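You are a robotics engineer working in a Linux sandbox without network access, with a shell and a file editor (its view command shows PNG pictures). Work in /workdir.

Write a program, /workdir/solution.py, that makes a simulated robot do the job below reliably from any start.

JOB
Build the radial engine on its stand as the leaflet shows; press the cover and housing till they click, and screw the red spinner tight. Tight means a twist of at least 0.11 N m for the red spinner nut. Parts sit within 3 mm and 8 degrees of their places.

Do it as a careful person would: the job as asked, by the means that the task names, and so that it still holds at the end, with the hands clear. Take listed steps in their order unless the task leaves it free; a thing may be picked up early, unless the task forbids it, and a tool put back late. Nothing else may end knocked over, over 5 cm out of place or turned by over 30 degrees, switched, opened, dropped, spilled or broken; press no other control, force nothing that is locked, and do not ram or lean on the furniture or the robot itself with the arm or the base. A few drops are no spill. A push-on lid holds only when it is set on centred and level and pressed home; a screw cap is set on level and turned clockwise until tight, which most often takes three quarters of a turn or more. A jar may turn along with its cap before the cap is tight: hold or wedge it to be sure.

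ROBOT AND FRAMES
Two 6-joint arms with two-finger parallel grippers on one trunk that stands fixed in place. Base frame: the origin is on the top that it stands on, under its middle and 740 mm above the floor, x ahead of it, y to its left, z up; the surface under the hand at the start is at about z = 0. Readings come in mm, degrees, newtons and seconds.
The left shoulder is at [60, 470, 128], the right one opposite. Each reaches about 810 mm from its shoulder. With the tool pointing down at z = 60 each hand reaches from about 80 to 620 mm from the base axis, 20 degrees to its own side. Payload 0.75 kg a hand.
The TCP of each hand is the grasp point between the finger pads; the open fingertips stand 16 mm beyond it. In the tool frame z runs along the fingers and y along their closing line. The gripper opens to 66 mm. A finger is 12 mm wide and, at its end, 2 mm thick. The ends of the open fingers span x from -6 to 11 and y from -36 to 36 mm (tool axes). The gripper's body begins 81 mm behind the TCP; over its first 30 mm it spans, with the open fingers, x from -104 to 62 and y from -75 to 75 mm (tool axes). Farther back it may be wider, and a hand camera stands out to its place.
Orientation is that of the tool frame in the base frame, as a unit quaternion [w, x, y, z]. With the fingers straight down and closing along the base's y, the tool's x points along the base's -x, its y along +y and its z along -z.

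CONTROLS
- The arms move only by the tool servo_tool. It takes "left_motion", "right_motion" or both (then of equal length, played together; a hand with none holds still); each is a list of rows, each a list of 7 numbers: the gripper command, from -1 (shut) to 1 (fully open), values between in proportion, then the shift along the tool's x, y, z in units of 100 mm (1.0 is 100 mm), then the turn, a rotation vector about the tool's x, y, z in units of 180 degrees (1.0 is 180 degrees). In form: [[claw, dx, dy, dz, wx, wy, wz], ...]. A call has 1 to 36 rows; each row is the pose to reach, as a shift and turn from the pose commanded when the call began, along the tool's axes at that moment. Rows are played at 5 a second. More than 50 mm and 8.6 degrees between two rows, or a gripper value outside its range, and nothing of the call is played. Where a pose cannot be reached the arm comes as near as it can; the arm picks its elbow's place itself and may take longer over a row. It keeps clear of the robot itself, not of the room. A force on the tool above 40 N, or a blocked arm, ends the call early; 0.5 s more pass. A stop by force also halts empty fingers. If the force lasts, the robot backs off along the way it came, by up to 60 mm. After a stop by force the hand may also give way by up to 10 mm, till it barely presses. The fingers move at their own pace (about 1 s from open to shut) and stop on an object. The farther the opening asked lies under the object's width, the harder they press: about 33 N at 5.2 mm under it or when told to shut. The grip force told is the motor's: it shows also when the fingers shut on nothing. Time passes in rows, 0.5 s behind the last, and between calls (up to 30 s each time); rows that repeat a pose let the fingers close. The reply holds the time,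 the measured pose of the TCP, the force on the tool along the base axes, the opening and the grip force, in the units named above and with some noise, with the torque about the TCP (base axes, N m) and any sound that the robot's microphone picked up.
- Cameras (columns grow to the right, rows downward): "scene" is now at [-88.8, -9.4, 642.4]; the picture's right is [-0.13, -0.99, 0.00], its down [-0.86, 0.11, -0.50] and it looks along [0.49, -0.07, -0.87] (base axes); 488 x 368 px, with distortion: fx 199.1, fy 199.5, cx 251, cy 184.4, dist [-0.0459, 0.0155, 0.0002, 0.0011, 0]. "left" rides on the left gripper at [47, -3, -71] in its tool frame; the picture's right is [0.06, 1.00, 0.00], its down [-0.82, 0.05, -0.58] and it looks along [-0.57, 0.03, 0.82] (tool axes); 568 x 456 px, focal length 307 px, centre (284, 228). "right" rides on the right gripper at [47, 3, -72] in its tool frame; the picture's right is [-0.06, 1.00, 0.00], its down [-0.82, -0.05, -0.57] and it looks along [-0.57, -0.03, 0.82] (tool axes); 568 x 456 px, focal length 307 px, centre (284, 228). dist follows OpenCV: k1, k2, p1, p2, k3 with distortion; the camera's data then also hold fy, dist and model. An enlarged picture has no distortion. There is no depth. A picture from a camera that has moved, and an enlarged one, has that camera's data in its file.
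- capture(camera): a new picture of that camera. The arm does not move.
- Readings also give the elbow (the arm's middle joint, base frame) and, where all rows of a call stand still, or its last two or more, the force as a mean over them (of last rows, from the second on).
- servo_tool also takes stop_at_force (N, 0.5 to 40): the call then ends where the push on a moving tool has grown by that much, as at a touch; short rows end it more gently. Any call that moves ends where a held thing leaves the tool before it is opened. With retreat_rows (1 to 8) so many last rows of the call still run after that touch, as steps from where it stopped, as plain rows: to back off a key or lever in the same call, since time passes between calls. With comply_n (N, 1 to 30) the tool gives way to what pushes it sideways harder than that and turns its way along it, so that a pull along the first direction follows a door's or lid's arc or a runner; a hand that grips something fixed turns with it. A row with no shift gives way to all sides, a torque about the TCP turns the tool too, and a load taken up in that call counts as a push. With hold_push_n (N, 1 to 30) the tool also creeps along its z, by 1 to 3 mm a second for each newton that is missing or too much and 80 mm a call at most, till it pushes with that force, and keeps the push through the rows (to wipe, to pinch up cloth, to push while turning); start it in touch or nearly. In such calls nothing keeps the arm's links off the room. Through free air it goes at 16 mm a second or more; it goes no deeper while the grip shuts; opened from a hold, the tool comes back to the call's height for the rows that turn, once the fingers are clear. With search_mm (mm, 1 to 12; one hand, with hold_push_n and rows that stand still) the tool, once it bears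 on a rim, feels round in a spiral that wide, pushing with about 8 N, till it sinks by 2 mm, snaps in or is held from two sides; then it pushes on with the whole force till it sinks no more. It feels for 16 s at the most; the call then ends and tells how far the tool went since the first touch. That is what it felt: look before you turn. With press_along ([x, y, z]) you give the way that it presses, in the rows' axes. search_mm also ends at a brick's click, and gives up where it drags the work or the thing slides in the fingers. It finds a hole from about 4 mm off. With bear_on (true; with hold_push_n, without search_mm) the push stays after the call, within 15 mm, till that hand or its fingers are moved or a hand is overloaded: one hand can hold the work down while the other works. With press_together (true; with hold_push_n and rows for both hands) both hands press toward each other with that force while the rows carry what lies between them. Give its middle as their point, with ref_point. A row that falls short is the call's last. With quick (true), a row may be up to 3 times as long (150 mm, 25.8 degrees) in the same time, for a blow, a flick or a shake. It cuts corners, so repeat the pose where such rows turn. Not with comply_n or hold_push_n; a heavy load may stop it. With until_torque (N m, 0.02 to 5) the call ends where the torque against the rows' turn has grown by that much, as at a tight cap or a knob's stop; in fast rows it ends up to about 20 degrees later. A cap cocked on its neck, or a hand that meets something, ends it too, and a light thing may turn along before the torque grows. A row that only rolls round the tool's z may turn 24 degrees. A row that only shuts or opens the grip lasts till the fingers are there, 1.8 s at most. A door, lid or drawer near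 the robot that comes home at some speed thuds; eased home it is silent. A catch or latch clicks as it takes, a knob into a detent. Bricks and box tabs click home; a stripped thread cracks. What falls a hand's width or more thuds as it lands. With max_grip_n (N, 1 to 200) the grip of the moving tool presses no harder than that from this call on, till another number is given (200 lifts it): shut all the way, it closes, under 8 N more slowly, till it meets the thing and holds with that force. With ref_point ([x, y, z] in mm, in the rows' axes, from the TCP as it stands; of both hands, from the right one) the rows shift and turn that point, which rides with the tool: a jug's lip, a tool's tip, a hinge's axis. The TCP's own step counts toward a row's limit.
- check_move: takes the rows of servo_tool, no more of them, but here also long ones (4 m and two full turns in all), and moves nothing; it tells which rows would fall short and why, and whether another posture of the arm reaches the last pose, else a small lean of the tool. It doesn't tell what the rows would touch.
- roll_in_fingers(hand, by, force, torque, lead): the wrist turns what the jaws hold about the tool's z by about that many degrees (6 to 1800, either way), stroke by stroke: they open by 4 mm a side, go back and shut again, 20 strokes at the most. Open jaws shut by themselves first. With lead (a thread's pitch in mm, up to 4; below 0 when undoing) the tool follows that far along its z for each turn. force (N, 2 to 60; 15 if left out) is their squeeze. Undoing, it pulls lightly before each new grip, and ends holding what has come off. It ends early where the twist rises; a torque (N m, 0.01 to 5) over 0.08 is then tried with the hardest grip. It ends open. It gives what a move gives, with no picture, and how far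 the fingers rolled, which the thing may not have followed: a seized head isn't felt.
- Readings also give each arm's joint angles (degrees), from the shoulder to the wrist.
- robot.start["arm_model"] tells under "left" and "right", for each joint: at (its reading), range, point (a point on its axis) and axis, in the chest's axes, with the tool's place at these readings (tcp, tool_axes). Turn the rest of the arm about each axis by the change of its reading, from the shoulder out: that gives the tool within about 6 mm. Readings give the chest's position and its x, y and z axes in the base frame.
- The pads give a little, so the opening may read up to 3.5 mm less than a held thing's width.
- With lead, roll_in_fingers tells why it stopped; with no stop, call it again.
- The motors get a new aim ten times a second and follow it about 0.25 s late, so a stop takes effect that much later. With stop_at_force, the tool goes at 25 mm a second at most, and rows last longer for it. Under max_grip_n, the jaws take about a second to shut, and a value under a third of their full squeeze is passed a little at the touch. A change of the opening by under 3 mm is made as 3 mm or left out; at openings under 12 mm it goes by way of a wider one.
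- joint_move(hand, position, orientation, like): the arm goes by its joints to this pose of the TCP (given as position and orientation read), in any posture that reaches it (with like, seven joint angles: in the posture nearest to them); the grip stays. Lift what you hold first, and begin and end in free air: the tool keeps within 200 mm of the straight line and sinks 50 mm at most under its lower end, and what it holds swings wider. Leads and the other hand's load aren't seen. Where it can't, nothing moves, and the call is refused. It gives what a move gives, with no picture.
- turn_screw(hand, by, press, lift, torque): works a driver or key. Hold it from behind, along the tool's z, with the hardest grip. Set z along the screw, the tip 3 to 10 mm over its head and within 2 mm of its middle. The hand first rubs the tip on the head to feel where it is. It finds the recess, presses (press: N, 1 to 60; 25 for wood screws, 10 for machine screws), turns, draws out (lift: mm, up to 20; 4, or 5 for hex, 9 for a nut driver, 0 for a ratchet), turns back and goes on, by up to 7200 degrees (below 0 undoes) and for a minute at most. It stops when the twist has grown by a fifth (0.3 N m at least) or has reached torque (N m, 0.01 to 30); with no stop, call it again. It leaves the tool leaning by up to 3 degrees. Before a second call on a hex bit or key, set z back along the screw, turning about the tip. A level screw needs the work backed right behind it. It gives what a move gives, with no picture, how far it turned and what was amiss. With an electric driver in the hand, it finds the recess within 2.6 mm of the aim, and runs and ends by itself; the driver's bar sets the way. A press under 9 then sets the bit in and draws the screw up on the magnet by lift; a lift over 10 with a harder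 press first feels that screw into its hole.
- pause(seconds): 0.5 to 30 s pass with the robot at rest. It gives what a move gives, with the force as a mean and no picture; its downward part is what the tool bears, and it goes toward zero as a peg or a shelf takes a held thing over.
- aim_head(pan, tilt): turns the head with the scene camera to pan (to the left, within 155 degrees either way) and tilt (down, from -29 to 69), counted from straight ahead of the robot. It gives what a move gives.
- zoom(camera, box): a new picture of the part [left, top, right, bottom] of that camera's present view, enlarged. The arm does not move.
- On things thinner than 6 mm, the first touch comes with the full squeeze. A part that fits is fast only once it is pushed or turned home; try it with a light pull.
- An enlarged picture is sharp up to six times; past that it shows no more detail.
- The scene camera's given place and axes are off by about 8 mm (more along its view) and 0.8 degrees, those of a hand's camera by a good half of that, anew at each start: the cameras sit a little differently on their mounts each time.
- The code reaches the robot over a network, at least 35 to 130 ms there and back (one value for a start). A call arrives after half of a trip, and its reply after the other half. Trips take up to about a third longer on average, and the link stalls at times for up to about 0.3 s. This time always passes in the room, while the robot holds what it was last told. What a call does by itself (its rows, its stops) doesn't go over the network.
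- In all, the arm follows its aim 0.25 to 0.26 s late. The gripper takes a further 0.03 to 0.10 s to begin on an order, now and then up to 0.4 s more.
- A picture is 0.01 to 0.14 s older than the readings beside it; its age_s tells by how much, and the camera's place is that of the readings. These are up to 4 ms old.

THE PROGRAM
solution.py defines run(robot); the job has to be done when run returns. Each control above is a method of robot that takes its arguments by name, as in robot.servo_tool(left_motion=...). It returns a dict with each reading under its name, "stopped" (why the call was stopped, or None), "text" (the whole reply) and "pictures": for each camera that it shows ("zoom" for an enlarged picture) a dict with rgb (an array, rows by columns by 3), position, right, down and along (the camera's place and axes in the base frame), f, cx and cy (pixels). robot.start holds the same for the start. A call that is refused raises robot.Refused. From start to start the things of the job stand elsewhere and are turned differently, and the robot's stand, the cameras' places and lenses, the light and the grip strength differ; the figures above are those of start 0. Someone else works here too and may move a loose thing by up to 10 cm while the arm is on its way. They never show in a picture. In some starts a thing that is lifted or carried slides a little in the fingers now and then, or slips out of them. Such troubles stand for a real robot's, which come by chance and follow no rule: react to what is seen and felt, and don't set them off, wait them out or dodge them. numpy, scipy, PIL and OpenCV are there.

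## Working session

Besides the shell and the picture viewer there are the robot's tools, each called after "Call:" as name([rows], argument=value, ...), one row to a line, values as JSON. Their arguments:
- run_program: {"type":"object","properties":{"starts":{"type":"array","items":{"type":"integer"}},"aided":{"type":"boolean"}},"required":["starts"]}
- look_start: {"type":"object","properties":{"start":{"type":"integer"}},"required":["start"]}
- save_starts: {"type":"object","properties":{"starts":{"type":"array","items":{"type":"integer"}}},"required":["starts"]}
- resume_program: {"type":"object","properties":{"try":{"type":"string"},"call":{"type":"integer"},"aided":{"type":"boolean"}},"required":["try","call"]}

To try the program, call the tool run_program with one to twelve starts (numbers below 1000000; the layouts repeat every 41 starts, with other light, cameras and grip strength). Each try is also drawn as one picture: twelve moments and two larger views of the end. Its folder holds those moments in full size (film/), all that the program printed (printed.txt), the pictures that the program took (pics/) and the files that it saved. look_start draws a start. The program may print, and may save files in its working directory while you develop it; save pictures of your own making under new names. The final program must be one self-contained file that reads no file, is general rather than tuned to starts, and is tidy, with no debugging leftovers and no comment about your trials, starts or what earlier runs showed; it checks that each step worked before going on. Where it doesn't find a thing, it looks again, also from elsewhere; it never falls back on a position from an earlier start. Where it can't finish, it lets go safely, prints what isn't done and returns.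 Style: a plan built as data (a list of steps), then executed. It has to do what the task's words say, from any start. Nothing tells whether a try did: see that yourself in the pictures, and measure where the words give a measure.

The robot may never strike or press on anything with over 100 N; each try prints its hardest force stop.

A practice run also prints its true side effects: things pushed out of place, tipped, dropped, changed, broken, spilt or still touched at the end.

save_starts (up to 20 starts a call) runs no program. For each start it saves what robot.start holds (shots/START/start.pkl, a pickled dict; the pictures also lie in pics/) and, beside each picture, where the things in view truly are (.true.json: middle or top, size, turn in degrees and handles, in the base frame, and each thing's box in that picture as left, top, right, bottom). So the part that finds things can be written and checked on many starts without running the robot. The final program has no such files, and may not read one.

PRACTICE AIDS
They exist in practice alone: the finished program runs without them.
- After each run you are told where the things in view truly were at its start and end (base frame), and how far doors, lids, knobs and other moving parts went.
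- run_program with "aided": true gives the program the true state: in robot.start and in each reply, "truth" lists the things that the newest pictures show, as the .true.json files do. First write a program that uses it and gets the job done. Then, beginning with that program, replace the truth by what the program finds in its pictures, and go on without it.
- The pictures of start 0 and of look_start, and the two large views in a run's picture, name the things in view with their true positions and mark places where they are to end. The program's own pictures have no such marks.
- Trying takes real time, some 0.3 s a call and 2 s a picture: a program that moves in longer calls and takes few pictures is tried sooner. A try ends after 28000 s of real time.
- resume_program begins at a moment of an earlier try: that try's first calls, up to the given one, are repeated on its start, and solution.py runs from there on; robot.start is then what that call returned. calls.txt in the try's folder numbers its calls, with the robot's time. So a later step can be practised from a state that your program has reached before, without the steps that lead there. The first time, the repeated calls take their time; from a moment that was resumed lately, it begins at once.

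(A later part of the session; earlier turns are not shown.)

Call:
run_program(starts=[20,21,22,23,24,25,26,27,28,29,30,31], aided=false)

```text
start 20: the program ran to its end; ended at 950 s after 773 calls; force stops 0; side effects: none; picture: runs/050_start20/film.png
truly, at the start (base frame, mm): finned cylinder middle [465.0, 457.0, 16.0], turned 156.0 degrees; finned cylinder middle [420.0, 302.0, 18.0], turned 86.0 degrees; finned cylinder middle [481.0, 193.0, 18.0], turned -68.0 degrees; finned cylinder middle [425.0, 373.0, 18.0], turned 65.0 degrees; finned cylinder middle [308.0, 452.0, 16.0], turned -24.0 degrees; finned cylinder middle [398.0, 208.0, 18.0], turned 20.0 degrees; finned cylinder middle [216.0, 254.0, 18.0], turned -137.0 degrees; planet gear middle [494.0, -41.0, 12.0], turned -101.0 degrees; planet gear middle [328.0, -385.0, 12.0], turned 141.0 degrees; planet gear middle [365.0, -298.0, 12.0], turned 103.0 degrees; planet gear middle [484.0, -394.0, 12.0], turned 8.0 degrees; wooden propeller middle [104.0, -193.0, 7.0], turned -80.0 degrees; crankcase cover middle [435.0, -194.0, 18.0], turned -157.0 degrees; blue gear housing middle [445.0, -320.0, 37.0], turned -90.0 degrees; red spinner nut middle [304.0, 270.0, 21.0], turned -118.0 degrees; engine stand middle [372.0, 15.0, 40.0], turned -90.0 degrees
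truly, at the end (base frame, mm): finned cylinder middle [316.0, -10.0, 58.0], turned -154.0 degrees; finned cylinder middle [358.0, -44.0, 58.0], turned -103.0 degrees; finned cylinder middle [410.0, -32.0, 58.0], turned -52.0 degrees; finned cylinder middle [358.0, 77.0, 58.0], turned 103.0 degrees; finned cylinder middle [316.0, 43.0, 58.0], turned 154.0 degrees; finned cylinder middle [434.0, 17.0, 58.0], turned 0.0 degrees; finned cylinder middle [410.0, 65.0, 58.0], turned 51.0 degrees; wooden propeller middle [372.0, 17.0, 127.0], turned 90.0 degrees; crankcase cover middle [372.0, 17.0, 80.0], turned -88.0 degrees; blue gear housing middle [372.0, 17.0, 110.0], turned -59.0 degrees; red spinner nut middle [372.0, 17.0, 156.0], turned 129.0 degrees; grass pack middle [241.0, -655.0, 12.0], turned -91.0 degrees; putty pack middle [309.0, -655.0, 14.0], turned -90.0 degrees; pigment set middle [171.0, -668.0, 17.0], turned -92.0 degrees; red tray middle [300.0, 665.0, 14.0], turned -90.0 degrees; address label middle [330.0, -810.0, 75.0], turned -90.0 degrees
Trouble: the left arm does not reach there.
Trouble: the left arm does not reach there.
Trouble: the left arm does not reach there.
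Trouble: the left arm does not reach there.
Trouble: the left arm does not reach there.
Trouble: the left arm does not reach there.
Not done: screw the spinner tight; set the propeller straight; take the hands away

start 21: the program ran to its end; ended at 1035 s after 808 calls; force stops 0; side effects: none; picture: runs/050_start21/film.png
truly, at the start (base frame, mm): finned cylinder middle [442.0, 252.0, 18.0], turned -36.0 degrees; finned cylinder middle [515.0, 285.0, 18.0], turned -121.0 degrees; finned cylinder middle [468.0, 139.0, 18.0], turned 10.0 degrees; finned cylinder middle [313.0, 194.0, 18.0], turned 54.0 degrees; finned cylinder middle [406.0, 327.0, 18.0], turned -78.0 degrees; finned cylinder middle [374.0, 154.0, 18.0], turned -112.0 degrees; finned cylinder middle [301.0, 441.0, 18.0], turned -15.0 degrees; planet gear middle [510.0, -64.0, 12.0], turned -103.0 degrees; planet gear middle [532.0, -267.0, 7.0], turned -144.0 degrees; planet gear middle [319.0, -376.0, 12.0], turned 104.0 degrees; planet gear middle [411.0, -287.0, 12.0], turned -54.0 degrees; wooden propeller middle [213.0, -332.0, 12.0], turned -86.0 degrees; crankcase cover middle [445.0, -175.0, 18.0], turned -33.0 degrees; blue gear housing middle [437.0, -376.0, 37.0], turned -154.0 degrees; red spinner nut middle [197.0, 194.0, 21.0], turned 89.0 degrees; engine stand middle [372.0, 15.0, 40.0], turned -90.0 degrees
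truly, at the end (base frame, mm): finned cylinder middle [410.0, 64.0, 58.0], turned 51.0 degrees; finned cylinder middle [316.0, -11.0, 58.0], turned -154.0 degrees; finned cylinder middle [434.0, 16.0, 58.0], turned 0.0 degrees; finned cylinder middle [358.0, -45.0, 58.0], turned -103.0 degrees; finned cylinder middle [358.0, 76.0, 58.0], turned 103.0 degrees; finned cylinder middle [410.0, -33.0, 58.0], turned -52.0 degrees; finned cylinder middle [316.0, 43.0, 58.0], turned 154.0 degrees; wooden propeller middle [371.0, 15.0, 127.0], turned 89.0 degrees; crankcase cover middle [371.0, 16.0, 80.0], turned -92.0 degrees; blue gear housing middle [371.0, 16.0, 110.0], turned 145.0 degrees; red spinner nut middle [371.0, 16.0, 150.0], turned -152.0 degrees; grass pack middle [241.0, -655.0, 12.0], turned -91.0 degrees; putty pack middle [309.0, -655.0, 14.0], turned -90.0 degrees; red tray middle [300.0, 665.0, 14.0], turned -90.0 degrees; pigment set middle [171.0, -668.0, 17.0], turned -92.0 degrees; address label middle [330.0, -810.0, 75.0], turned -90.0 degrees
Trouble: the cover is not where it was.
The spinner took 0.14 N m.
The engine is built.

start 22: the program ran to its end; ended at 1016 s after 789 calls; force stops 0; side effects: none; picture: runs/050_start22/film.png
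truly, at the start (base frame, mm): finned cylinder middle [515.0, 395.0, 17.0], turned 2.0 degrees; finned cylinder middle [452.0, 264.0, 18.0], turned -45.0 degrees; finned cylinder middle [478.0, 189.0, 18.0], turned 179.0 degrees; finned cylinder middle [388.0, 449.0, 17.0], turned -87.0 degrees; finned cylinder middle [310.0, 329.0, 18.0], turned -40.0 degrees; finned cylinder middle [346.0, 184.0, 18.0], turned -150.0 degrees; finned cylinder middle [187.0, 116.0, 17.0], turned 164.0 degrees; planet gear middle [358.0, -119.0, 12.0], turned 37.0 degrees; planet gear middle [427.0, -397.0, 12.0], turned 38.0 degrees; planet gear middle [315.0, -180.0, 12.0], turned -60.0 degrees; planet gear middle [364.0, -407.0, 12.0], turned -80.0 degrees; wooden propeller middle [180.0, -218.0, 11.0], turned -155.0 degrees; crankcase cover middle [445.0, -190.0, 18.0], turned -90.0 degrees; blue gear housing middle [430.0, -303.0, 37.0], turned -87.0 degrees; red spinner nut middle [236.0, 377.0, 21.0], turned -135.0 degrees; engine stand middle [372.0, 15.0, 40.0], turned -90.0 degrees
truly, at the end (base frame, mm): finned cylinder middle [316.0, 41.0, 58.0], turned 154.0 degrees; finned cylinder middle [411.0, 63.0, 58.0], turned 51.0 degrees; finned cylinder middle [316.0, -12.0, 58.0], turned -154.0 degrees; finned cylinder middle [434.0, 14.0, 58.0], turned 0.0 degrees; finned cylinder middle [359.0, 75.0, 58.0], turned 103.0 degrees; finned cylinder middle [358.0, -46.0, 58.0], turned -103.0 degrees; finned cylinder middle [411.0, -34.0, 58.0], turned -52.0 degrees; wooden propeller middle [371.0, 14.0, 127.0], turned 88.0 degrees; crankcase cover middle [372.0, 15.0, 80.0], turned -2.0 degrees; blue gear housing middle [372.0, 15.0, 110.0], turned -26.0 degrees; red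 spinner nut middle [372.0, 15.0, 150.0], turned 55.0 degrees; putty pack middle [309.0, -655.0, 14.0], turned -90.0 degrees; grass pack middle [241.0, -655.0, 12.0], turned -91.0 degrees; red tray middle [300.0, 665.0, 14.0], turned -90.0 degrees; pigment set middle [171.0, -668.0, 17.0], turned -92.0 degrees; address label middle [330.0, -810.0, 75.0], turned -90.0 degrees
The spinner took 0.30 N m.
The engine is built.

start 23: the program ran to its end; ended at 968 s after 760 calls; force stops 0; side effects: none; picture: runs/050_start23/film.png
truly, at the start (base frame, mm): finned cylinder middle [357.0, 457.0, 16.0], turned -82.0 degrees; finned cylinder middle [490.0, 269.0, 18.0], turned -33.0 degrees; finned cylinder middle [470.0, 200.0, 18.0], turned 152.0 degrees; finned cylinder middle [332.0, 353.0, 18.0], turned 59.0 degrees; finned cylinder middle [531.0, 445.0, 16.0], turned -102.0 degrees; finned cylinder middle [359.0, 132.0, 18.0], turned -5.0 degrees; finned cylinder middle [182.0, 205.0, 16.0], turned 180.0 degrees; planet gear middle [502.0, -61.0, 12.0], turned -77.0 degrees; planet gear middle [463.0, -412.0, 12.0], turned -111.0 degrees; planet gear middle [368.0, -260.0, 12.0], turned 106.0 degrees; planet gear middle [416.0, -407.0, 12.0], turned 52.0 degrees; wooden propeller middle [215.0, -268.0, 12.0], turned 145.0 degrees; crankcase cover middle [448.0, -156.0, 18.0], turned 79.0 degrees; blue gear housing middle [516.0, -333.0, 37.0], turned -161.0 degrees; red spinner nut middle [235.0, 390.0, 21.0], turned 87.0 degrees; engine stand middle [372.0, 15.0, 40.0], turned -90.0 degrees
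truly, at the end (base frame, mm): finned cylinder middle [316.0, -13.0, 58.0], turned -154.0 degrees; finned cylinder middle [359.0, -46.0, 58.0], turned -102.0 degrees; finned cylinder middle [410.0, 63.0, 58.0], turned 52.0 degrees; finned cylinder middle [316.0, 41.0, 58.0], turned 154.0 degrees; finned cylinder middle [411.0, -34.0, 58.0], turned -51.0 degrees; finned cylinder middle [434.0, 15.0, 58.0], turned 0.0 degrees; finned cylinder middle [357.0, 74.0, 58.0], turned 105.0 degrees; wooden propeller middle [371.0, 14.0, 127.0], turned 88.0 degrees; crankcase cover middle [372.0, 14.0, 80.0], turned 178.0 degrees; blue gear housing middle [372.0, 14.0, 110.0], turned 116.0 degrees; red spinner nut middle [372.0, 14.0, 150.0], turned -118.0 degrees; grass pack middle [241.0, -655.0, 12.0], turned -91.0 degrees; putty pack middle [309.0, -655.0, 14.0], turned -90.0 degrees; red tray middle [300.0, 665.0, 14.0], turned -90.0 degrees; pigment set middle [171.0, -668.0, 17.0], turned -92.0 degrees; address label middle [330.0, -810.0, 75.0], turned -90.0 degrees
The spinner took 0.15 N m.
The engine is built.

start 24: the program ran to its end; ended at 1156 s after 812 calls; force stops 0; side effects: none; picture: runs/050_start24/film.png
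truly, at the start (base frame, mm): finned cylinder middle [349.0, 441.0, 18.0], turned 24.0 degrees; finned cylinder middle [520.0, 262.0, 17.0], turned 169.0 degrees; finned cylinder middle [452.0, 167.0, 18.0], turned 157.0 degrees; finned cylinder middle [426.0, 460.0, 16.0], turned -91.0 degrees; finned cylinder middle [421.0, 316.0, 18.0], turned -64.0 degrees; finned cylinder middle [341.0, 157.0, 18.0], turned 103.0 degrees; finned cylinder middle [218.0, 414.0, 18.0], turned -175.0 degrees; planet gear middle [498.0, 52.0, 12.0], turned -38.0 degrees; planet gear middle [360.0, -334.0, 12.0], turned -30.0 degrees; planet gear middle [462.0, -386.0, 12.0], turned -168.0 degrees; planet gear middle [503.0, -384.0, 12.0], turned -74.0 degrees; wooden propeller middle [173.0, -73.0, 9.0], turned -47.0 degrees; crankcase cover middle [429.0, -182.0, 18.0], turned 171.0 degrees; blue gear housing middle [445.0, -320.0, 37.0], turned -90.0 degrees; red spinner nut middle [240.0, 343.0, 21.0], turned -178.0 degrees; putty pack middle [309.0, -655.0, 14.0], turned -90.0 degrees
truly, at the end (base frame, mm): finned cylinder middle [317.0, 43.0, 58.0], turned 153.0 degrees; finned cylinder middle [412.0, 63.0, 58.0], turned 51.0 degrees; finned cylinder middle [435.0, 14.0, 58.0], turned -2.0 degrees; finned cylinder middle [410.0, -34.0, 58.0], turned -52.0 degrees; finned cylinder middle [358.0, -45.0, 58.0], turned -103.0 degrees; finned cylinder middle [360.0, 75.0, 58.0], turned 102.0 degrees; finned cylinder middle [316.0, -11.0, 58.0], turned -155.0 degrees; wooden propeller middle [373.0, 15.0, 127.0], turned -93.0 degrees; crankcase cover middle [373.0, 15.0, 80.0], turned 177.0 degrees; blue gear housing middle [373.0, 15.0, 110.0], turned -137.0 degrees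; red spinner nut middle [373.0, 15.0, 150.0], turned -47.0 degrees; grass pack middle [241.0, -655.0, 12.0], turned -91.0 degrees; putty pack middle [309.0, -655.0, 14.0], turned -90.0 degrees; red tray middle [300.0, 665.0, 14.0], turned -90.0 degrees; pigment set middle [171.0, -668.0, 17.0], turned -92.0 degrees; address label middle [330.0, -810.0, 75.0], turned -90.0 degrees
The spinner took 0.17 N m.
The engine is built.

start 25: the program ran to its end; ended at 988 s after 758 calls; force stops 0; side effects: none; picture: runs/050_start25/film.png
truly, at the start (base frame, mm): finned cylinder middle [441.0, 454.0, 16.0], turned 59.0 degrees; finned cylinder middle [360.0, 245.0, 18.0], turned 118.0 degrees; finned cylinder middle [438.0, 150.0, 18.0], turned 3.0 degrees; finned cylinder middle [425.0, 328.0, 18.0], turned 114.0 degrees; finned cylinder middle [321.0, 439.0, 18.0], turned 2.0 degrees; finned cylinder middle [323.0, 147.0, 18.0], turned -71.0 degrees; finned cylinder middle [232.0, 136.0, 18.0], turned -125.0 degrees; planet gear middle [332.0, -101.0, 12.0], turned 5.0 degrees; planet gear middle [348.0, -428.0, 7.0], turned -77.0 degrees; planet gear middle [330.0, -369.0, 12.0], turned -143.0 degrees; planet gear middle [416.0, -406.0, 12.0], turned -22.0 degrees; wooden propeller middle [215.0, -284.0, 12.0], turned -15.0 degrees; crankcase cover middle [446.0, -145.0, 18.0], turned -73.0 degrees; blue gear housing middle [498.0, -332.0, 37.0], turned 55.0 degrees; red spinner nut middle [191.0, 222.0, 21.0], turned -48.0 degrees; engine stand middle [372.0, 15.0, 40.0], turned -90.0 degrees
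truly, at the end (base frame, mm): finned cylinder middle [435.0, 16.0, 58.0], turned -1.0 degrees; finned cylinder middle [360.0, 78.0, 58.0], turned 102.0 degrees; finned cylinder middle [413.0, 65.0, 58.0], turned 50.0 degrees; finned cylinder middle [411.0, -32.0, 58.0], turned -53.0 degrees; finned cylinder middle [317.0, -8.0, 58.0], turned -155.0 degrees; finned cylinder middle [318.0, 45.0, 58.0], turned 153.0 degrees; finned cylinder middle [358.0, -43.0, 58.0], turned -104.0 degrees; wooden propeller middle [374.0, 18.0, 127.0], turned -90.0 degrees; crankcase cover middle [373.0, 18.0, 80.0], turned 87.0 degrees; blue gear housing middle [373.0, 18.0, 110.0], turned 127.0 degrees; red spinner nut middle [373.0, 18.0, 150.0], turned 120.0 degrees; putty pack middle [309.0, -655.0, 14.0], turned -90.0 degrees; grass pack middle [241.0, -655.0, 12.0], turned -91.0 degrees; red tray middle [300.0, 665.0, 14.0], turned -90.0 degrees; pigment set middle [171.0, -668.0, 17.0], turned -92.0 degrees; address label middle [330.0, -810.0, 75.0], turned -90.0 degrees
The spinner took 0.30 N m.
The engine is built.

start 26: the program ran to its end; ended at 1023 s after 778 calls; force stops 0; side effects: none; picture: runs/050_start26/film.png
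truly, at the start (base frame, mm): finned cylinder middle [414.0, 354.0, 18.0], turned 99.0 degrees; finned cylinder middle [493.0, 351.0, 18.0], turned -71.0 degrees; finned cylinder middle [448.0, 182.0, 18.0], turned -11.0 degrees; finned cylinder middle [510.0, 430.0, 18.0], turned -39.0 degrees; finned cylinder middle [345.0, 437.0, 17.0], turned 85.0 degrees; finned cylinder middle [330.0, 209.0, 18.0], turned -88.0 degrees; finned cylinder middle [220.0, 223.0, 18.0], turned 104.0 degrees; planet gear middle [373.0, -121.0, 12.0], turned -160.0 degrees; planet gear middle [359.0, -376.0, 12.0], turned 91.0 degrees; planet gear middle [358.0, -420.0, 10.0], turned 101.0 degrees; planet gear middle [355.0, -308.0, 12.0], turned -102.0 degrees; wooden propeller middle [170.0, -94.0, 8.0], turned 78.0 degrees; crankcase cover middle [458.0, -194.0, 18.0], turned 114.0 degrees; blue gear housing middle [428.0, -390.0, 37.0], turned 13.0 degrees; red spinner nut middle [278.0, 345.0, 21.0], turned -68.0 degrees; engine stand middle [372.0, 15.0, 40.0], turned -90.0 degrees
truly, at the end (base frame, mm): finned cylinder middle [358.0, -44.0, 58.0], turned -104.0 degrees; finned cylinder middle [317.0, -11.0, 58.0], turned -154.0 degrees; finned cylinder middle [411.0, -32.0, 58.0], turned -51.0 degrees; finned cylinder middle [434.0, 16.0, 58.0], turned 1.0 degrees; finned cylinder middle [411.0, 65.0, 58.0], turned 52.0 degrees; finned cylinder middle [316.0, 42.0, 58.0], turned 156.0 degrees; finned cylinder middle [359.0, 77.0, 58.0], turned 102.0 degrees; wooden propeller middle [371.0, 16.0, 127.0], turned 91.0 degrees; crankcase cover middle [372.0, 16.0, 80.0], turned -92.0 degrees; blue gear housing middle [372.0, 16.0, 110.0], turned 50.0 degrees; red spinner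 nut middle [372.0, 16.0, 150.0], turned 123.0 degrees; grass pack middle [241.0, -655.0, 12.0], turned -91.0 degrees; putty pack middle [309.0, -655.0, 14.0], turned -90.0 degrees; red tray middle [300.0, 665.0, 14.0], turned -90.0 degrees; pigment set middle [171.0, -668.0, 17.0], turned -92.0 degrees; address label middle [330.0, -810.0, 75.0], turned -90.0 degrees
The spinner took 0.30 N m.
The engine is built.

start 27: the program ran to its end; ended at 1014 s after 775 calls; force stops 0; side effects: none; picture: runs/050_start27/film.png
truly, at the start (base frame, mm): finned cylinder middle [364.0, 451.0, 17.0], turned -109.0 degrees; finned cylinder middle [373.0, 373.0, 18.0], turned 176.0 degrees; finned cylinder middle [435.0, 179.0, 18.0], turned -121.0 degrees; finned cylinder middle [517.0, 442.0, 17.0], turned 118.0 degrees; finned cylinder middle [506.0, 324.0, 17.0], turned 174.0 degrees; finned cylinder middle [323.0, 216.0, 18.0], turned 124.0 degrees; finned cylinder middle [206.0, 299.0, 18.0], turned 37.0 degrees; planet gear middle [318.0, -131.0, 12.0], turned -49.0 degrees; planet gear middle [353.0, -381.0, 12.0], turned 54.0 degrees; planet gear middle [315.0, -384.0, 12.0], turned -69.0 degrees; wooden propeller middle [184.0, -276.0, 12.0], turned 177.0 degrees; crankcase cover middle [450.0, -175.0, 18.0], turned 152.0 degrees; blue gear housing middle [502.0, -306.0, 37.0], turned -42.0 degrees; red spinner nut middle [218.0, 135.0, 21.0], turned 171.0 degrees; engine stand middle [372.0, 15.0, 40.0], turned -90.0 degrees; cream work board middle [355.0, 15.0, 3.0], turned -90.0 degrees
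truly, at the end (base frame, mm): finned cylinder middle [412.0, 64.0, 58.0], turned 51.0 degrees; finned cylinder middle [359.0, -44.0, 58.0], turned -103.0 degrees; finned cylinder middle [434.0, 15.0, 58.0], turned -1.0 degrees; finned cylinder middle [411.0, -33.0, 58.0], turned -52.0 degrees; finned cylinder middle [359.0, 76.0, 58.0], turned 102.0 degrees; finned cylinder middle [317.0, -11.0, 58.0], turned -155.0 degrees; finned cylinder middle [317.0, 43.0, 58.0], turned 154.0 degrees; wooden propeller middle [373.0, 16.0, 127.0], turned -93.0 degrees; crankcase cover middle [372.0, 16.0, 80.0], turned -93.0 degrees; blue gear housing middle [372.0, 16.0, 110.0], turned -67.0 degrees; red spinner nut middle [372.0, 16.0, 150.0], turned -34.0 degrees; putty pack middle [309.0, -655.0, 14.0], turned -90.0 degrees; grass pack middle [241.0, -655.0, 12.0], turned -91.0 degrees; red tray middle [300.0, 665.0, 14.0], turned -90.0 degrees; pigment set middle [171.0, -668.0, 17.0], turned -92.0 degrees; address label middle [330.0, -810.0, 75.0], turned -90.0 degrees
The spinner took 0.15 N m.
The engine is built.

start 28: the program ran to its end; ended at 1167 s after 879 calls; force stops 0; side effects: none; picture: runs/050_start28/film.png
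truly, at the start (base frame, mm): finned cylinder middle [432.0, 286.0, 18.0], turned 180.0 degrees; finned cylinder middle [455.0, 458.0, 16.0], turned -95.0 degrees; finned cylinder middle [392.0, 131.0, 18.0], turned 5.0 degrees; finned cylinder middle [344.0, 338.0, 18.0], turned -173.0 degrees; finned cylinder middle [427.0, 340.0, 18.0], turned -152.0 degrees; finned cylinder middle [401.0, 189.0, 18.0], turned 75.0 degrees; finned cylinder middle [294.0, 157.0, 18.0], turned 132.0 degrees; planet gear middle [361.0, -96.0, 12.0], turned 178.0 degrees; planet gear middle [402.0, -267.0, 12.0], turned -175.0 degrees; planet gear middle [533.0, -355.0, 7.0], turned 152.0 degrees; planet gear middle [330.0, -391.0, 12.0], turned 139.0 degrees; wooden propeller middle [112.0, 17.0, 7.0], turned 103.0 degrees; crankcase cover middle [445.0, -190.0, 18.0], turned -90.0 degrees; blue gear housing middle [416.0, -410.0, 37.0], turned -58.0 degrees; red spinner nut middle [179.0, 212.0, 18.0], turned -16.0 degrees; engine stand middle [372.0, 15.0, 40.0], turned -90.0 degrees
truly, at the end (base frame, mm): finned cylinder middle [315.0, -10.0, 58.0], turned -155.0 degrees; finned cylinder middle [316.0, 44.0, 58.0], turned 153.0 degrees; finned cylinder middle [410.0, -33.0, 58.0], turned -52.0 degrees; finned cylinder middle [357.0, 76.0, 58.0], turned 104.0 degrees; finned cylinder middle [357.0, -45.0, 58.0], turned -103.0 degrees; finned cylinder middle [410.0, 64.0, 58.0], turned 51.0 degrees; finned cylinder middle [433.0, 16.0, 58.0], turned -1.0 degrees; wooden propeller middle [370.0, 16.0, 127.0], turned 88.0 degrees; crankcase cover middle [371.0, 16.0, 80.0], turned -3.0 degrees; blue gear housing middle [371.0, 16.0, 110.0], turned -163.0 degrees; red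 spinner nut middle [371.0, 16.0, 150.0], turned 119.0 degrees; putty pack middle [309.0, -655.0, 14.0], turned -90.0 degrees; grass pack middle [241.0, -655.0, 12.0], turned -91.0 degrees; red tray middle [300.0, 665.0, 14.0], turned -90.0 degrees; pigment set middle [171.0, -668.0, 17.0], turned -92.0 degrees; address label middle [330.0, -810.0, 75.0], turned -90.0 degrees
The spinner took 0.15 N m.
The engine is built.

start 29: the program ran to its end; ended at 1060 s after 800 calls; force stops 0; side effects: none; picture: runs/050_start29/film.png
truly, at the start (base frame, mm): finned cylinder middle [372.0, 402.0, 18.0], turned 91.0 degrees; finned cylinder middle [433.0, 283.0, 18.0], turned -33.0 degrees; finned cylinder middle [444.0, 182.0, 18.0], turned -139.0 degrees; finned cylinder middle [528.0, 279.0, 16.0], turned -69.0 degrees; finned cylinder middle [365.0, 322.0, 18.0], turned 71.0 degrees; finned cylinder middle [328.0, 191.0, 18.0], turned 172.0 degrees; finned cylinder middle [222.0, 328.0, 18.0], turned 18.0 degrees; planet gear middle [350.0, -165.0, 12.0], turned -90.0 degrees; planet gear middle [524.0, -365.0, 10.0], turned 149.0 degrees; planet gear middle [374.0, -389.0, 12.0], turned 143.0 degrees; wooden propeller middle [248.0, -195.0, 12.0], turned 117.0 degrees; crankcase cover middle [445.0, -190.0, 18.0], turned -90.0 degrees; blue gear housing middle [437.0, -301.0, 37.0], turned -6.0 degrees; red spinner nut middle [271.0, 278.0, 21.0], turned -105.0 degrees; engine stand middle [372.0, 15.0, 40.0], turned -90.0 degrees; cream work board middle [355.0, 15.0, 3.0], turned -90.0 degrees
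truly, at the end (base frame, mm): finned cylinder middle [412.0, 65.0, 58.0], turned 51.0 degrees; finned cylinder middle [316.0, -10.0, 58.0], turned -154.0 degrees; finned cylinder middle [358.0, -44.0, 58.0], turned -103.0 degrees; finned cylinder middle [434.0, 16.0, 58.0], turned -1.0 degrees; finned cylinder middle [359.0, 77.0, 58.0], turned 102.0 degrees; finned cylinder middle [410.0, -32.0, 58.0], turned -52.0 degrees; finned cylinder middle [316.0, 44.0, 58.0], turned 154.0 degrees; wooden propeller middle [372.0, 16.0, 127.0], turned -93.0 degrees; crankcase cover middle [372.0, 17.0, 80.0], turned -3.0 degrees; blue gear housing middle [372.0, 17.0, 110.0], turned -6.0 degrees; red spinner nut middle [372.0, 17.0, 150.0], turned 6.0 degrees; grass pack middle [241.0, -655.0, 12.0], turned -91.0 degrees; putty pack middle [309.0, -655.0, 14.0], turned -90.0 degrees; red tray middle [300.0, 665.0, 14.0], turned -90.0 degrees; pigment set middle [171.0, -668.0, 17.0], turned -92.0 degrees; address label middle [330.0, -810.0, 75.0], turned -90.0 degrees
Trouble: the housing is not where it was.
The spinner took 0.13 N m.
The engine is built.

start 30: the program ran to its end; ended at 996 s after 766 calls; force stops 0; side effects: none; picture: runs/050_start30/film.png
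truly, at the start (base frame, mm): finned cylinder middle [420.0, 414.0, 18.0], turned -19.0 degrees; finned cylinder middle [505.0, 282.0, 18.0], turned -1.0 degrees; finned cylinder middle [479.0, 204.0, 18.0], turned -42.0 degrees; finned cylinder middle [349.0, 305.0, 18.0], turned 48.0 degrees; finned cylinder middle [511.0, 361.0, 17.0], turned -174.0 degrees; finned cylinder middle [385.0, 156.0, 18.0], turned -151.0 degrees; finned cylinder middle [227.0, 414.0, 18.0], turned 75.0 degrees; planet gear middle [338.0, -150.0, 12.0], turned -31.0 degrees; planet gear middle [379.0, -316.0, 12.0], turned 104.0 degrees; planet gear middle [517.0, -351.0, 12.0], turned -82.0 degrees; planet gear middle [516.0, -274.0, 12.0], turned 1.0 degrees; wooden propeller middle [238.0, -357.0, 12.0], turned 129.0 degrees; crankcase cover middle [458.0, -162.0, 18.0], turned 155.0 degrees; blue gear housing middle [436.0, -412.0, 37.0], turned -177.0 degrees; red spinner nut middle [194.0, -32.0, 21.0], turned 171.0 degrees; engine stand middle [372.0, 15.0, 40.0], turned -90.0 degrees
truly, at the end (base frame, mm): finned cylinder middle [316.0, 43.0, 58.0], turned 154.0 degrees; finned cylinder middle [358.0, -45.0, 58.0], turned -103.0 degrees; finned cylinder middle [411.0, 64.0, 58.0], turned 51.0 degrees; finned cylinder middle [358.0, 76.0, 58.0], turned 103.0 degrees; finned cylinder middle [316.0, -11.0, 58.0], turned -155.0 degrees; finned cylinder middle [434.0, 15.0, 58.0], turned 0.0 degrees; finned cylinder middle [410.0, -33.0, 58.0], turned -52.0 degrees; wooden propeller middle [372.0, 15.0, 127.0], turned -91.0 degrees; crankcase cover middle [372.0, 16.0, 80.0], turned -92.0 degrees; blue gear housing middle [372.0, 16.0, 110.0], turned 141.0 degrees; red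 spinner nut middle [372.0, 16.0, 150.0], turned -30.0 degrees; grass pack middle [241.0, -655.0, 12.0], turned -91.0 degrees; putty pack middle [309.0, -655.0, 14.0], turned -90.0 degrees; pigment set middle [171.0, -668.0, 17.0], turned -92.0 degrees; red tray middle [300.0, 665.0, 14.0], turned -90.0 degrees; address label middle [330.0, -810.0, 75.0], turned -90.0 degrees
Trouble: the cover is not where it was.
The spinner took 0.19 N m.
The engine is built.

start 31: the program ran to its end; ended at 1024 s after 776 calls; force stops 0; side effects: none; picture: runs/050_start31/film.png
truly, at the start (base frame, mm): finned cylinder middle [365.0, 294.0, 18.0], turned 71.0 degrees; finned cylinder middle [500.0, 380.0, 18.0], turned 5.0 degrees; finned cylinder middle [477.0, 164.0, 18.0], turned 158.0 degrees; finned cylinder middle [359.0, 351.0, 18.0], turned 6.0 degrees; finned cylinder middle [519.0, 309.0, 17.0], turned -132.0 degrees; finned cylinder middle [400.0, 184.0, 18.0], turned 110.0 degrees; finned cylinder middle [279.0, 451.0, 17.0], turned 96.0 degrees; planet gear middle [392.0, -157.0, 12.0], turned 169.0 degrees; planet gear middle [358.0, -402.0, 12.0], turned 91.0 degrees; planet gear middle [395.0, -324.0, 12.0], turned -176.0 degrees; planet gear middle [449.0, -413.0, 12.0], turned -63.0 degrees; wooden propeller middle [229.0, -215.0, 12.0], turned 61.0 degrees; crankcase cover middle [465.0, -171.0, 18.0], turned 93.0 degrees; blue gear housing middle [513.0, -328.0, 37.0], turned 127.0 degrees; red spinner nut middle [196.0, 314.0, 21.0], turned -133.0 degrees; engine stand middle [372.0, 15.0, 40.0], turned -90.0 degrees
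truly, at the end (base frame, mm): finned cylinder middle [358.0, -45.0, 58.0], turned -103.0 degrees; finned cylinder middle [359.0, 76.0, 58.0], turned 102.0 degrees; finned cylinder middle [316.0, -11.0, 58.0], turned -155.0 degrees; finned cylinder middle [410.0, -34.0, 58.0], turned -52.0 degrees; finned cylinder middle [411.0, 63.0, 58.0], turned 51.0 degrees; finned cylinder middle [434.0, 15.0, 58.0], turned -1.0 degrees; finned cylinder middle [316.0, 43.0, 58.0], turned 154.0 degrees; wooden propeller middle [371.0, 15.0, 127.0], turned -95.0 degrees; crankcase cover middle [372.0, 15.0, 80.0], turned 177.0 degrees; blue gear housing middle [372.0, 15.0, 110.0], turned 95.0 degrees; red spinner nut middle [372.0, 15.0, 150.0], turned 17.0 degrees; putty pack middle [309.0, -655.0, 14.0], turned -90.0 degrees; grass pack middle [241.0, -655.0, 12.0], turned -91.0 degrees; red tray middle [300.0, 665.0, 14.0], turned -90.0 degrees; pigment set middle [171.0, -668.0, 17.0], turned -92.0 degrees; address label middle [330.0, -810.0, 75.0], turned -90.0 degrees
The spinner took 0.15 N m.
The engine is built.
```

View /workdir/runs/050_start20/film.png

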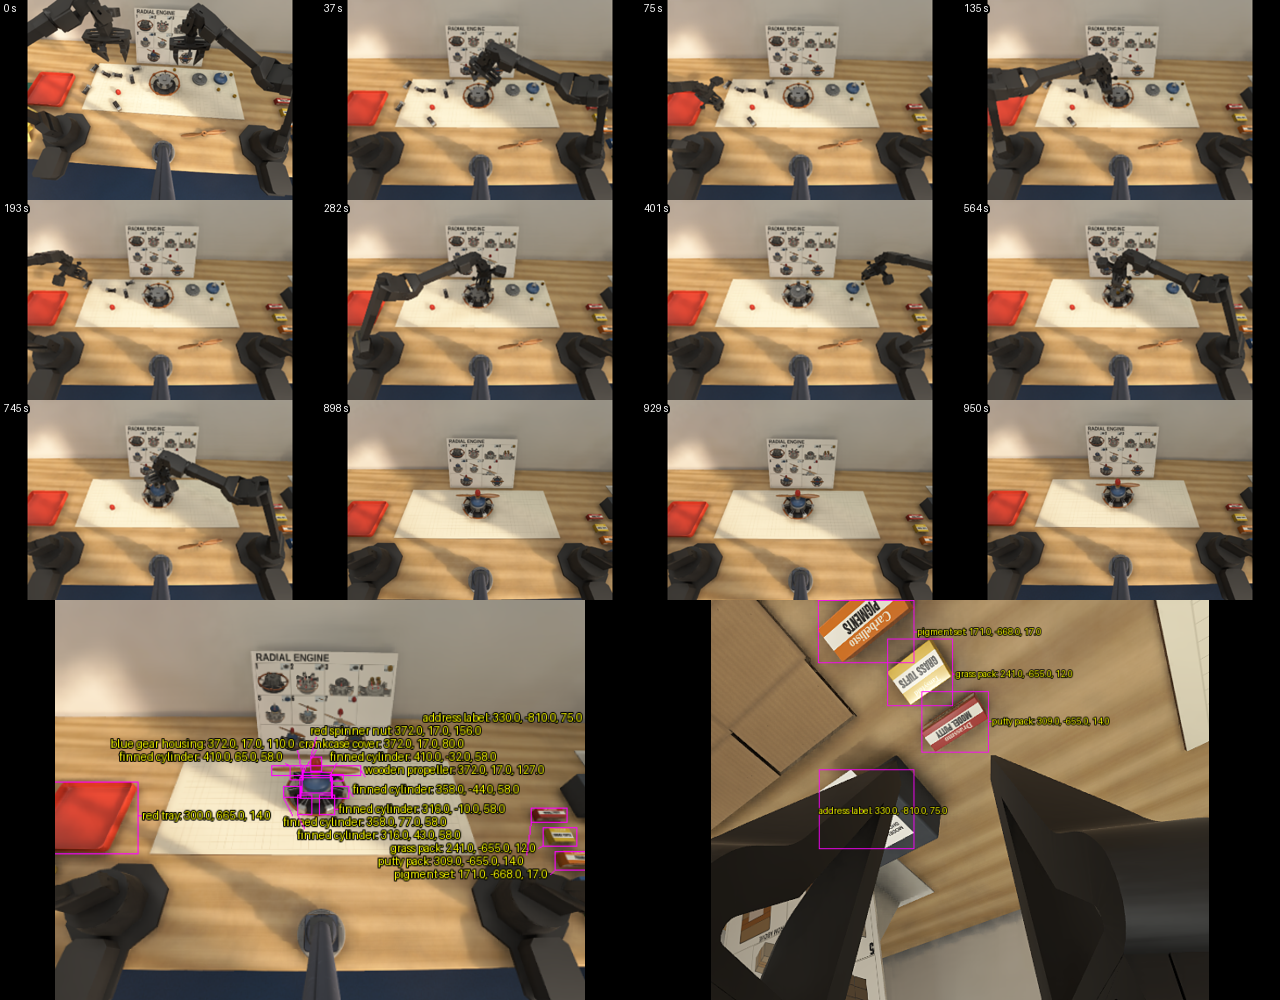

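```bash
cd /workdir; cp solution.py final_050.py; ls runs/050_start20 | head; grep -n "aim_head" runs/050_start20/calls.txt | cut -c1-120; sed -n '640,700p' runs/050_start20/calls.txt | cut -c1-260; ls dev; cat mk.sh
```

```text
calls.txt
film
film.png
pics
printed.txt
solution.py
5:5 10.4 s aim_head
684:684 898.0 s aim_head
700:700 908.2 s aim_head
716:716 918.4 s aim_head
732:732 928.4 s aim_head
748:748 938.5 s aim_head
764:764 948.4 s aim_head
640 846.7 s zoom
641 847.9 s joint_move
642 848.7 s joint_move
643 849.6 s joint_move
644 850.5 s joint_move
645 851.4 s joint_move
646 852.3 s joint_move
647 854.0 s servo_tool
648 854.9 s joint_move
649 855.9 s joint_move
650 856.0 s capture
651 856.2 s zoom
652 864.4 s servo_tool
653 865.2 s servo_tool
654 866.1 s joint_move
655 867.0 s joint_move
656 867.9 s joint_move
657 868.8 s joint_move
658 869.6 s joint_move
659 870.5 s joint_move
660 870.7 s capture
661 870.8 s zoom
662 872.4 s joint_move
663 873.3 s joint_move
664 874.2 s joint_move
665 875.1 s joint_move
666 876.0 s joint_move
667 876.8 s joint_move
668 877.7 s joint_move
669 877.8 s capture
670 878.0 s zoom
671 882.1 s servo_tool
672 883.0 s joint_move
673 884.6 s servo_tool
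674 885.5 s joint_move
675 886.4 s joint_move
676 886.5 s capture
677 886.6 s zoom
678 888.3 s joint_move
679 889.7 s servo_tool
680 890.6 s joint_move
681 891.5 s joint_move
682 892.4 s joint_move
683 896.8 s servo_tool
684 898.0 s aim_head
685 898.1 s capture
686 898.3 s zoom
687 898.4 s zoom
688 898.5 s zoom
689 898.7 s zoom
690 898.8 s zoom
691 898.9 s zoom
692 899.1 s zoom
693 899.2 s zoom
694 901.5 s joint_move
695 902.9 s servo_tool
696 903.9 s joint_move
697 904.9 s joint_move
698 905.7 s joint_move
699 907.0 s servo_tool
700 908.2 s aim_head
aid.py
an5.py
an5b.py
an5c.py
an5d.py
an5e.py
an8.py
an8b.py
an8c.py
an9.py
b1.py
b2.py
b2s.py
b3.py
b3s.py
base.py
bench.py
bundle.py
cal003.py
cams003.pkl
common.py
cyl.pkl
cyl.py
cyl2.pkl
d1.py
d2.py
d3.py
d4.py
e1.py
e2.py
e3.py
e4.py
e5.py
ed.py
fit2.py
fit3.py
fit_cyl.py
fit_cyl2.py
fit_fing.py
fit_more.py
fit_rest.py
fit_stand.py
fix_true.py
geo.py
gridcal.py
held.py
lib.py
locs.pkl
locs.py
locs2.py
locs3.py
mates.pkl
mates.py
mates2.py
mates3.py
mates4.py
mates5.py
mates_r.pkl
mont.py
old_e_arm.py
pops.py
r1.py
r2.py
room.py
seats.pkl
seats.py
slides.py
src_v1
stand.pkl
stop1.py
sumlog.py
t1.py
t2.py
t3.py
t4.py
t5.py
t_mount.py
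tight.py
turns.py
unused.py
v1.py
v2.py
vis.py
x1.py
x10.py
x11.py
x12.py
x2.py
x3.py
x4.py
x5.py
x6.py
x7.py
x8.py
x9.py
x_fall.py
x_hunt.py
x_lift.py
x_ramp.py
x_res.py
x_yaw.py
#!/bin/bash
cd /workdir; cat src/[a-y]_*.py dev/common.py "$@" > solution.py
```

```bash
cd /workdir && sed -n 1,40p runs/049_start291/log.txt | cut -c1-250; cat dev/common.py | head -150; ls shots | head -30
```

```text
[0] STEP find the stand and the parts t 0.0 real 0
[14]    found all stand [383.89   5.42   0.     0.     0.     0.03]
[14] STEP calibrate the right arm t 9.5 real 27
[19]       calibrate stand 0.77
[21]       calibrate stand 0.79
[23]       calibrate stand 0.78
[25]       calibrate stand 0.71
[27]       calibrate stand 0.77
[29]       calibrate stand 0.82
[29]    calibrated ('right',) [ 0.66  0.23  0.07 -2.48 -0.8  -4.23] [ 9.26 -6.78  1.6 ] [-0.21  0.   -0.07 -0.09  0.37 -0.04]
[29] STEP calibrate the left arm t 39.5 real 50
[36]       calibrate stand 0.77
[38]       calibrate stand 0.79
[40]       calibrate stand 0.78
[42]       calibrate stand 0.69
[44]       calibrate stand 0.76
[46]       calibrate stand 0.79
[46]    calibrated ('left',) [ 1.37  0.24 -0.18 -3.29 -0.21  0.24] [ 15.16 -10.37   0.41] [-0.21 -0.01  0.    0.11  0.29 -0.  ]
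[46] STEP look for hidden parts t 66.8 real 72
[46] STEP fit cylinder 1 t 66.8 real 72
[46]   CHOOSE cylinder [344.1  275.78   5.     0.     0.   -20.13] seat 154 left grasp 180 0
[49]       locate cylinder 0.77
[49]   CHOOSE cylinder [346.31 276.54   5.54  -0.24   0.3  -18.31] seat 154 left grasp 180 0
[53]    home_in [-0.57  0.36 -0.28 -0.03 -0.02  0.1 ] [ 0.9 -1.5  2.5]
[55]    grip (0,) 20.3
[59]       see_load cylinder 0.68
[59]    held [  -4.22   -0.08    3.94    0.05   -0.21 -179.75] 20.3
[62]    home_in [ 0.11 -0.65  2.31 -0.07 -0.09 -0.18] [-0.1 -2.3  2.2]
[64]    home_in [ 0.1   0.56  0.07  0.16 -0.02 -0.1 ] [ 0.1 -1.7  3.3]
[66]       see_load cylinder 0.64
[66]    held [  -4.17   -0.11    3.93    0.23   -0.45 -179.85] 20.3
[66]       see_engine stand 0.76
[66]       see_both stand 0.76
[66]    both: stand [383.72   5.59   0.38   0.12  -0.2   -0.07] rel [-0.56  0.39 29.88  0.19 -0.03  0.3 ]
[70]    lined up [-0.07  0.19  4.48  0.13  0.3   0.24]
[71]    sink [8.5] [-1.2  0.3  2.9] load z 60.7
[73]       see_load cylinder 0.63
[73]    held [  -4.21   -0.14    3.94    0.11   -0.55 -179.87] 20.3
[73]       see_engine stand 0.72
[73]       see_both stand 0.72
import pickle,time,os,sys,functools,json,builtins,traceback
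np.set_printoptions(precision=2,suppress=True,linewidth=200)
CALLS=[0]; LAST={}; CLOCK=[0.]; QUIET=['detect','verify','find_parts']; LOG=[]
def log(*a):
    if not LOG: LOG.append(open('log.txt','w'))
    builtins.print(f'[{CALLS[0]}]',*a,file=LOG[0],flush=True)
def print(*a):
    log(*a)
    if not str(a[0]).startswith('  '): builtins.print(f'[{CALLS[0]}]',*a)
def draw(pic,shape,T,cover=None,scale=1,col=(0,255,0),im=None,gamma=.7):
    if im is None:
        im=cv2.resize(pic.rgb,None,fx=scale,fy=scale,interpolation=cv2.INTER_CUBIC); im=(255*(im/255.)**gamma).astype(np.uint8)
    if shape is None: return im
    P,D=pic.outline(shape,T,cover,gap=5/scale)
    for u in pic.project(apply(T,P))*scale: cv2.circle(im,(int(u[0]*8-4),int(u[1]*8-4)),4,col,-1,cv2.LINE_AA,3)
    return im
def _name(shape):
    for k in KINDS:
        if shape is k.shape: return k.name
    return 'stand'
_match=match
def match(pictures,shape,T,spread,give,cover=None,*a,**k):
    share,T1=_match(pictures,shape,T,spread,give,cover,*a,**k)
    who=sys._getframe(1).f_code.co_name
    if who=='sight': who=sys._getframe(2).f_code.co_name
    if who not in QUIET and pictures[0].size[0]<1000:
        log(f'      {who} {_name(shape)} {share:.2f}')
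        if LAST.get('pic') is not pictures[0]: LAST.update(pic=pictures[0],ims=[draw(p,None,None) for p in pictures],n=0)
        for p,im in zip(pictures,LAST['ims']): draw(p,shape,T1,cover,1,((0,255,0),(255,0,255),(0,255,255))[LAST['n']%3],im)
        LAST['n']+=1; cv2.imwrite(f'd{CALLS[0]:04d}.jpg',np.hstack([cv2.resize(i,tuple(pictures[0].size)) for i in LAST['ims']])[:,:,::-1],[1,80])
    return share,T1
class Spy:
    def __init__(s,robot): s.r=robot; s.start=robot.start; s.Refused=robot.Refused; s.truth=robot.start.get('truth')
    def __getattr__(s,n):
        def call(**k):
            CALLS[0]+=1
            try: rep=getattr(s.r,n)(**k)
            except s.Refused as e:
                log('REFUSED',n,e); raise
            CLOCK[0]=rep.get('t',CLOCK[0])
            if rep.get('truth') and n=='capture': s.truth=rep['truth']
            odd=[l for l in rep['text'].split('\n') if l and not l.startswith(('left_','right_','chest','head','t:','left joints','right joints'))] if n not in('capture','zoom') else []
            if odd: log(f'   {n} SAYS',odd)
            return rep
        return call
def trace(cls,name,fmt=None):
    f=getattr(cls,name)
    @functools.wraps(f)
    def g(self,*a,**k):
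        r=f(self,*a,**k); fmt(self,a,r); return r
    setattr(cls,name,g)
    for i,st in enumerate(PLAN):
        if st[1] is f: PLAN[i]=(st[0],g,*st[2:])
def _tl(k): return k.tilts+(-62,62)*bool(k.topples)
def force(arm): return np.array(arm.reply[arm.side+'_contact_force'])
trace(Arm,'grip',lambda arm,a,r: log('   grip',a,arm.width))
trace(Arm,'push',lambda arm,a,r: log('   push',a,arm.tips()[:3,3],force(arm)))
trace(Arm,'roll',lambda arm,a,r: log('   roll',a,r,arm.q[5].round(1),arm.torque,arm.tips()[2,3].round(1)))
trace(Arm,'sink',lambda arm,a,r: log('   sink',np.round(a,1),force(arm),'load z',arm.carried()[2,3].round(1) if arm.load else ''))
trace(Job,'home_in',lambda j,a,r: log('   home_in',untwist(inv(a[1])@a[0].tips()),force(a[0])))
trace(Job,'choose',lambda j,a,r: log('  CHOOSE',a[0].name,untwist(r[0].pose),'seat',round(float(heading(r[1]))),j.arms[r[2][0]].side,'grasp',a[0].headings[r[2][1]//len(_tl(a[0]))],_tl(a[0])[r[2][1]%len(_tl(a[0]))]))
trace(Job,'see_load',lambda j,a,r: log('   held',untwist(inv(a[0].load.pose)@DOWN),a[0].width))
def _rel(j,arm,seat):
    k=arm.load.kind; return untwist(inv(j.stand@seat@shift(*k.key))@arm.carried()@shift(*k.key))
trace(Job,'see_both',lambda j,a,r: log('   both: stand',untwist(j.stand),'rel',_rel(j,a[0],j.aimed_at.pose)))
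trace(Job,'line_up',lambda j,a,r: log('   lined up',_rel(j,a[0],inv(j.stand)@a[1]@a[0].load.pose)))
trace(Job,'see_seat',lambda j,a,r: log('   seat',None if r is None else untwist(inv(a[2])@r)))
trace(Job,'see_propeller',lambda j,a,r: log('   propeller',r))
trace(Job,'put_down',lambda j,a,r: print('put down',j.loose[-1].kind.name,untwist(j.loose[-1].pose)))
def _arm(j,s): return j.arms[s=='right']
trace(Job,'calibrate',lambda j,a,r: log('   calibrated',a,_arm(j,a[0]).bias,_arm(j,a[0]).base,untwist(_arm(j,a[0]).mount@inv(_arm(j,a[0]).rough_mount))))
_panorama=panorama
def panorama(robot,*a):
    p=_panorama(robot,*a); cv2.imwrite(f'pan{CALLS[0]:04d}.png',p.rgb[:,:,::-1])
    json.dump(dict(f=p.f,cx=p.centre[0],cy=p.centre[1],position=p.camera[:3,3].tolist(),right=p.camera[:3,0].tolist(),down=p.camera[:3,1].tolist(),along=p.camera[:3,2].tolist(),truth=robot.truth),open(f'pan{CALLS[0]:04d}.json','w'))
    return p
NAMES={'finned cylinder':CYLINDER,'planet gear':GEAR,'crankcase cover':COVER,'blue gear housing':HOUSING,'wooden propeller':PROPELLER,'red spinner nut':SPINNER}
def true_parts(truth):
    out=[]
    for t in truth:
        if t['name'] in NAMES:
            k=NAMES[t['name']]; out.append(Part(k,shift(*t['centre'])@turn('z',t['yaw'])@up(-t['size'][2]/2)))
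    return out
def _found(j,a,r):
    T=true_parts(j.robot.truth or []); off=np.r_[j.stand[:2,3]-[370.3,15.1]]
    log('   found',{k.name:j.missing(k) for k in KINDS if j.missing(k)} or 'all','stand',untwist(j.stand))
    if j.fitted or len(j.loose)<15:
        for p in j.loose: log('      ',p.kind.name,untwist(p.pose).round(0))
        for t in j.robot.truth or []:
            if t['name'] in NAMES and (t['centre'][2]<40 or t['tilt']>5): log('       true',t['name'],t['centre'],t['size'],t['yaw'],'tilt',t['tilt'])
trace(Job,'collect',_found)
def _flat(p): return p and (p.kind.name,p.pose)
def _part(x): return x and Part({k.name:k for k in KINDS}[x[0]],x[1])
def save(job,step):
    st={k:v for k,v in job.__dict__.items() if k not in('robot','arms','busy','loose','fitted','engine','engine_points','doubted','aimed_at','tilts','chosen','shunned')}
    arms=[{**{k:v for k,v in a.__dict__.items() if k not in('robot','reply')},'load':_flat(a.load)} for a in job.arms]
    pickle.dump((st,arms,[a.side for a in job.busy],[_flat(p) for p in job.loose],[_flat(p) for p in job.fitted],CALLS[0],step),open(f's_{CALLS[0]}.pkl','wb'))
def load(robot,path):
    st,arms,busy,loose,fitted,CALLS[0],step=pickle.load(open(path,'rb')); job=Job.__new__(Job); job.__dict__.update(st); job.robot=robot; job.arms=[]
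    for d in arms:
        a=Arm.__new__(Arm); a.__dict__.update(d); a.robot=robot; a.reply=robot.start; a.load=_part(a.load); job.arms.append(a)
    job.busy=[_arm(job,s) for s in busy]; job.loose=[_part(x) for x in loose]; job.fitted=[_part(x) for x in fitted]
    job.doubted=[]; job.shunned=[]; job.aimed_at=job.chosen=None; job.tilts=cycle((56,52,60)); job.remodel(); return job,step
_succeeds=succeeds; T0=time.time(); RESUME=None; STOP=None
class Halt(Exception): pass
def succeeds(job,action,*a):
    name=next((st[0] for st in PLAN if st[1] is action and tuple(st[2:])==a),action.__name__)
    if name==STOP: raise Halt
    save(job,name); log('STEP',name,'t',CLOCK[0],'real',round(time.time()-T0))
    r=_succeeds(job,action,*a)
    if not r: print('failed:',name)
    return r
_run=run; _Job=Job
def run(robot):
    robot=Spy(robot)
    if RESUME:
        job,step=load(robot,RESUME); names=[st[0] for st in PLAN]
        if step in names: del PLAN[:names.index(step)]
        _Job.__init__=lambda s,r: s.__dict__.update(job.__dict__)
    try: _run(robot)
    except Halt: pass
    except Exception: log(traceback.format_exc()); raise
    print('end t',CLOCK[0],'real',round(time.time()-T0))
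0
1
10
11
12
13
14
15
16
17
18
19
2
3
4
5
6
7
8
9
```

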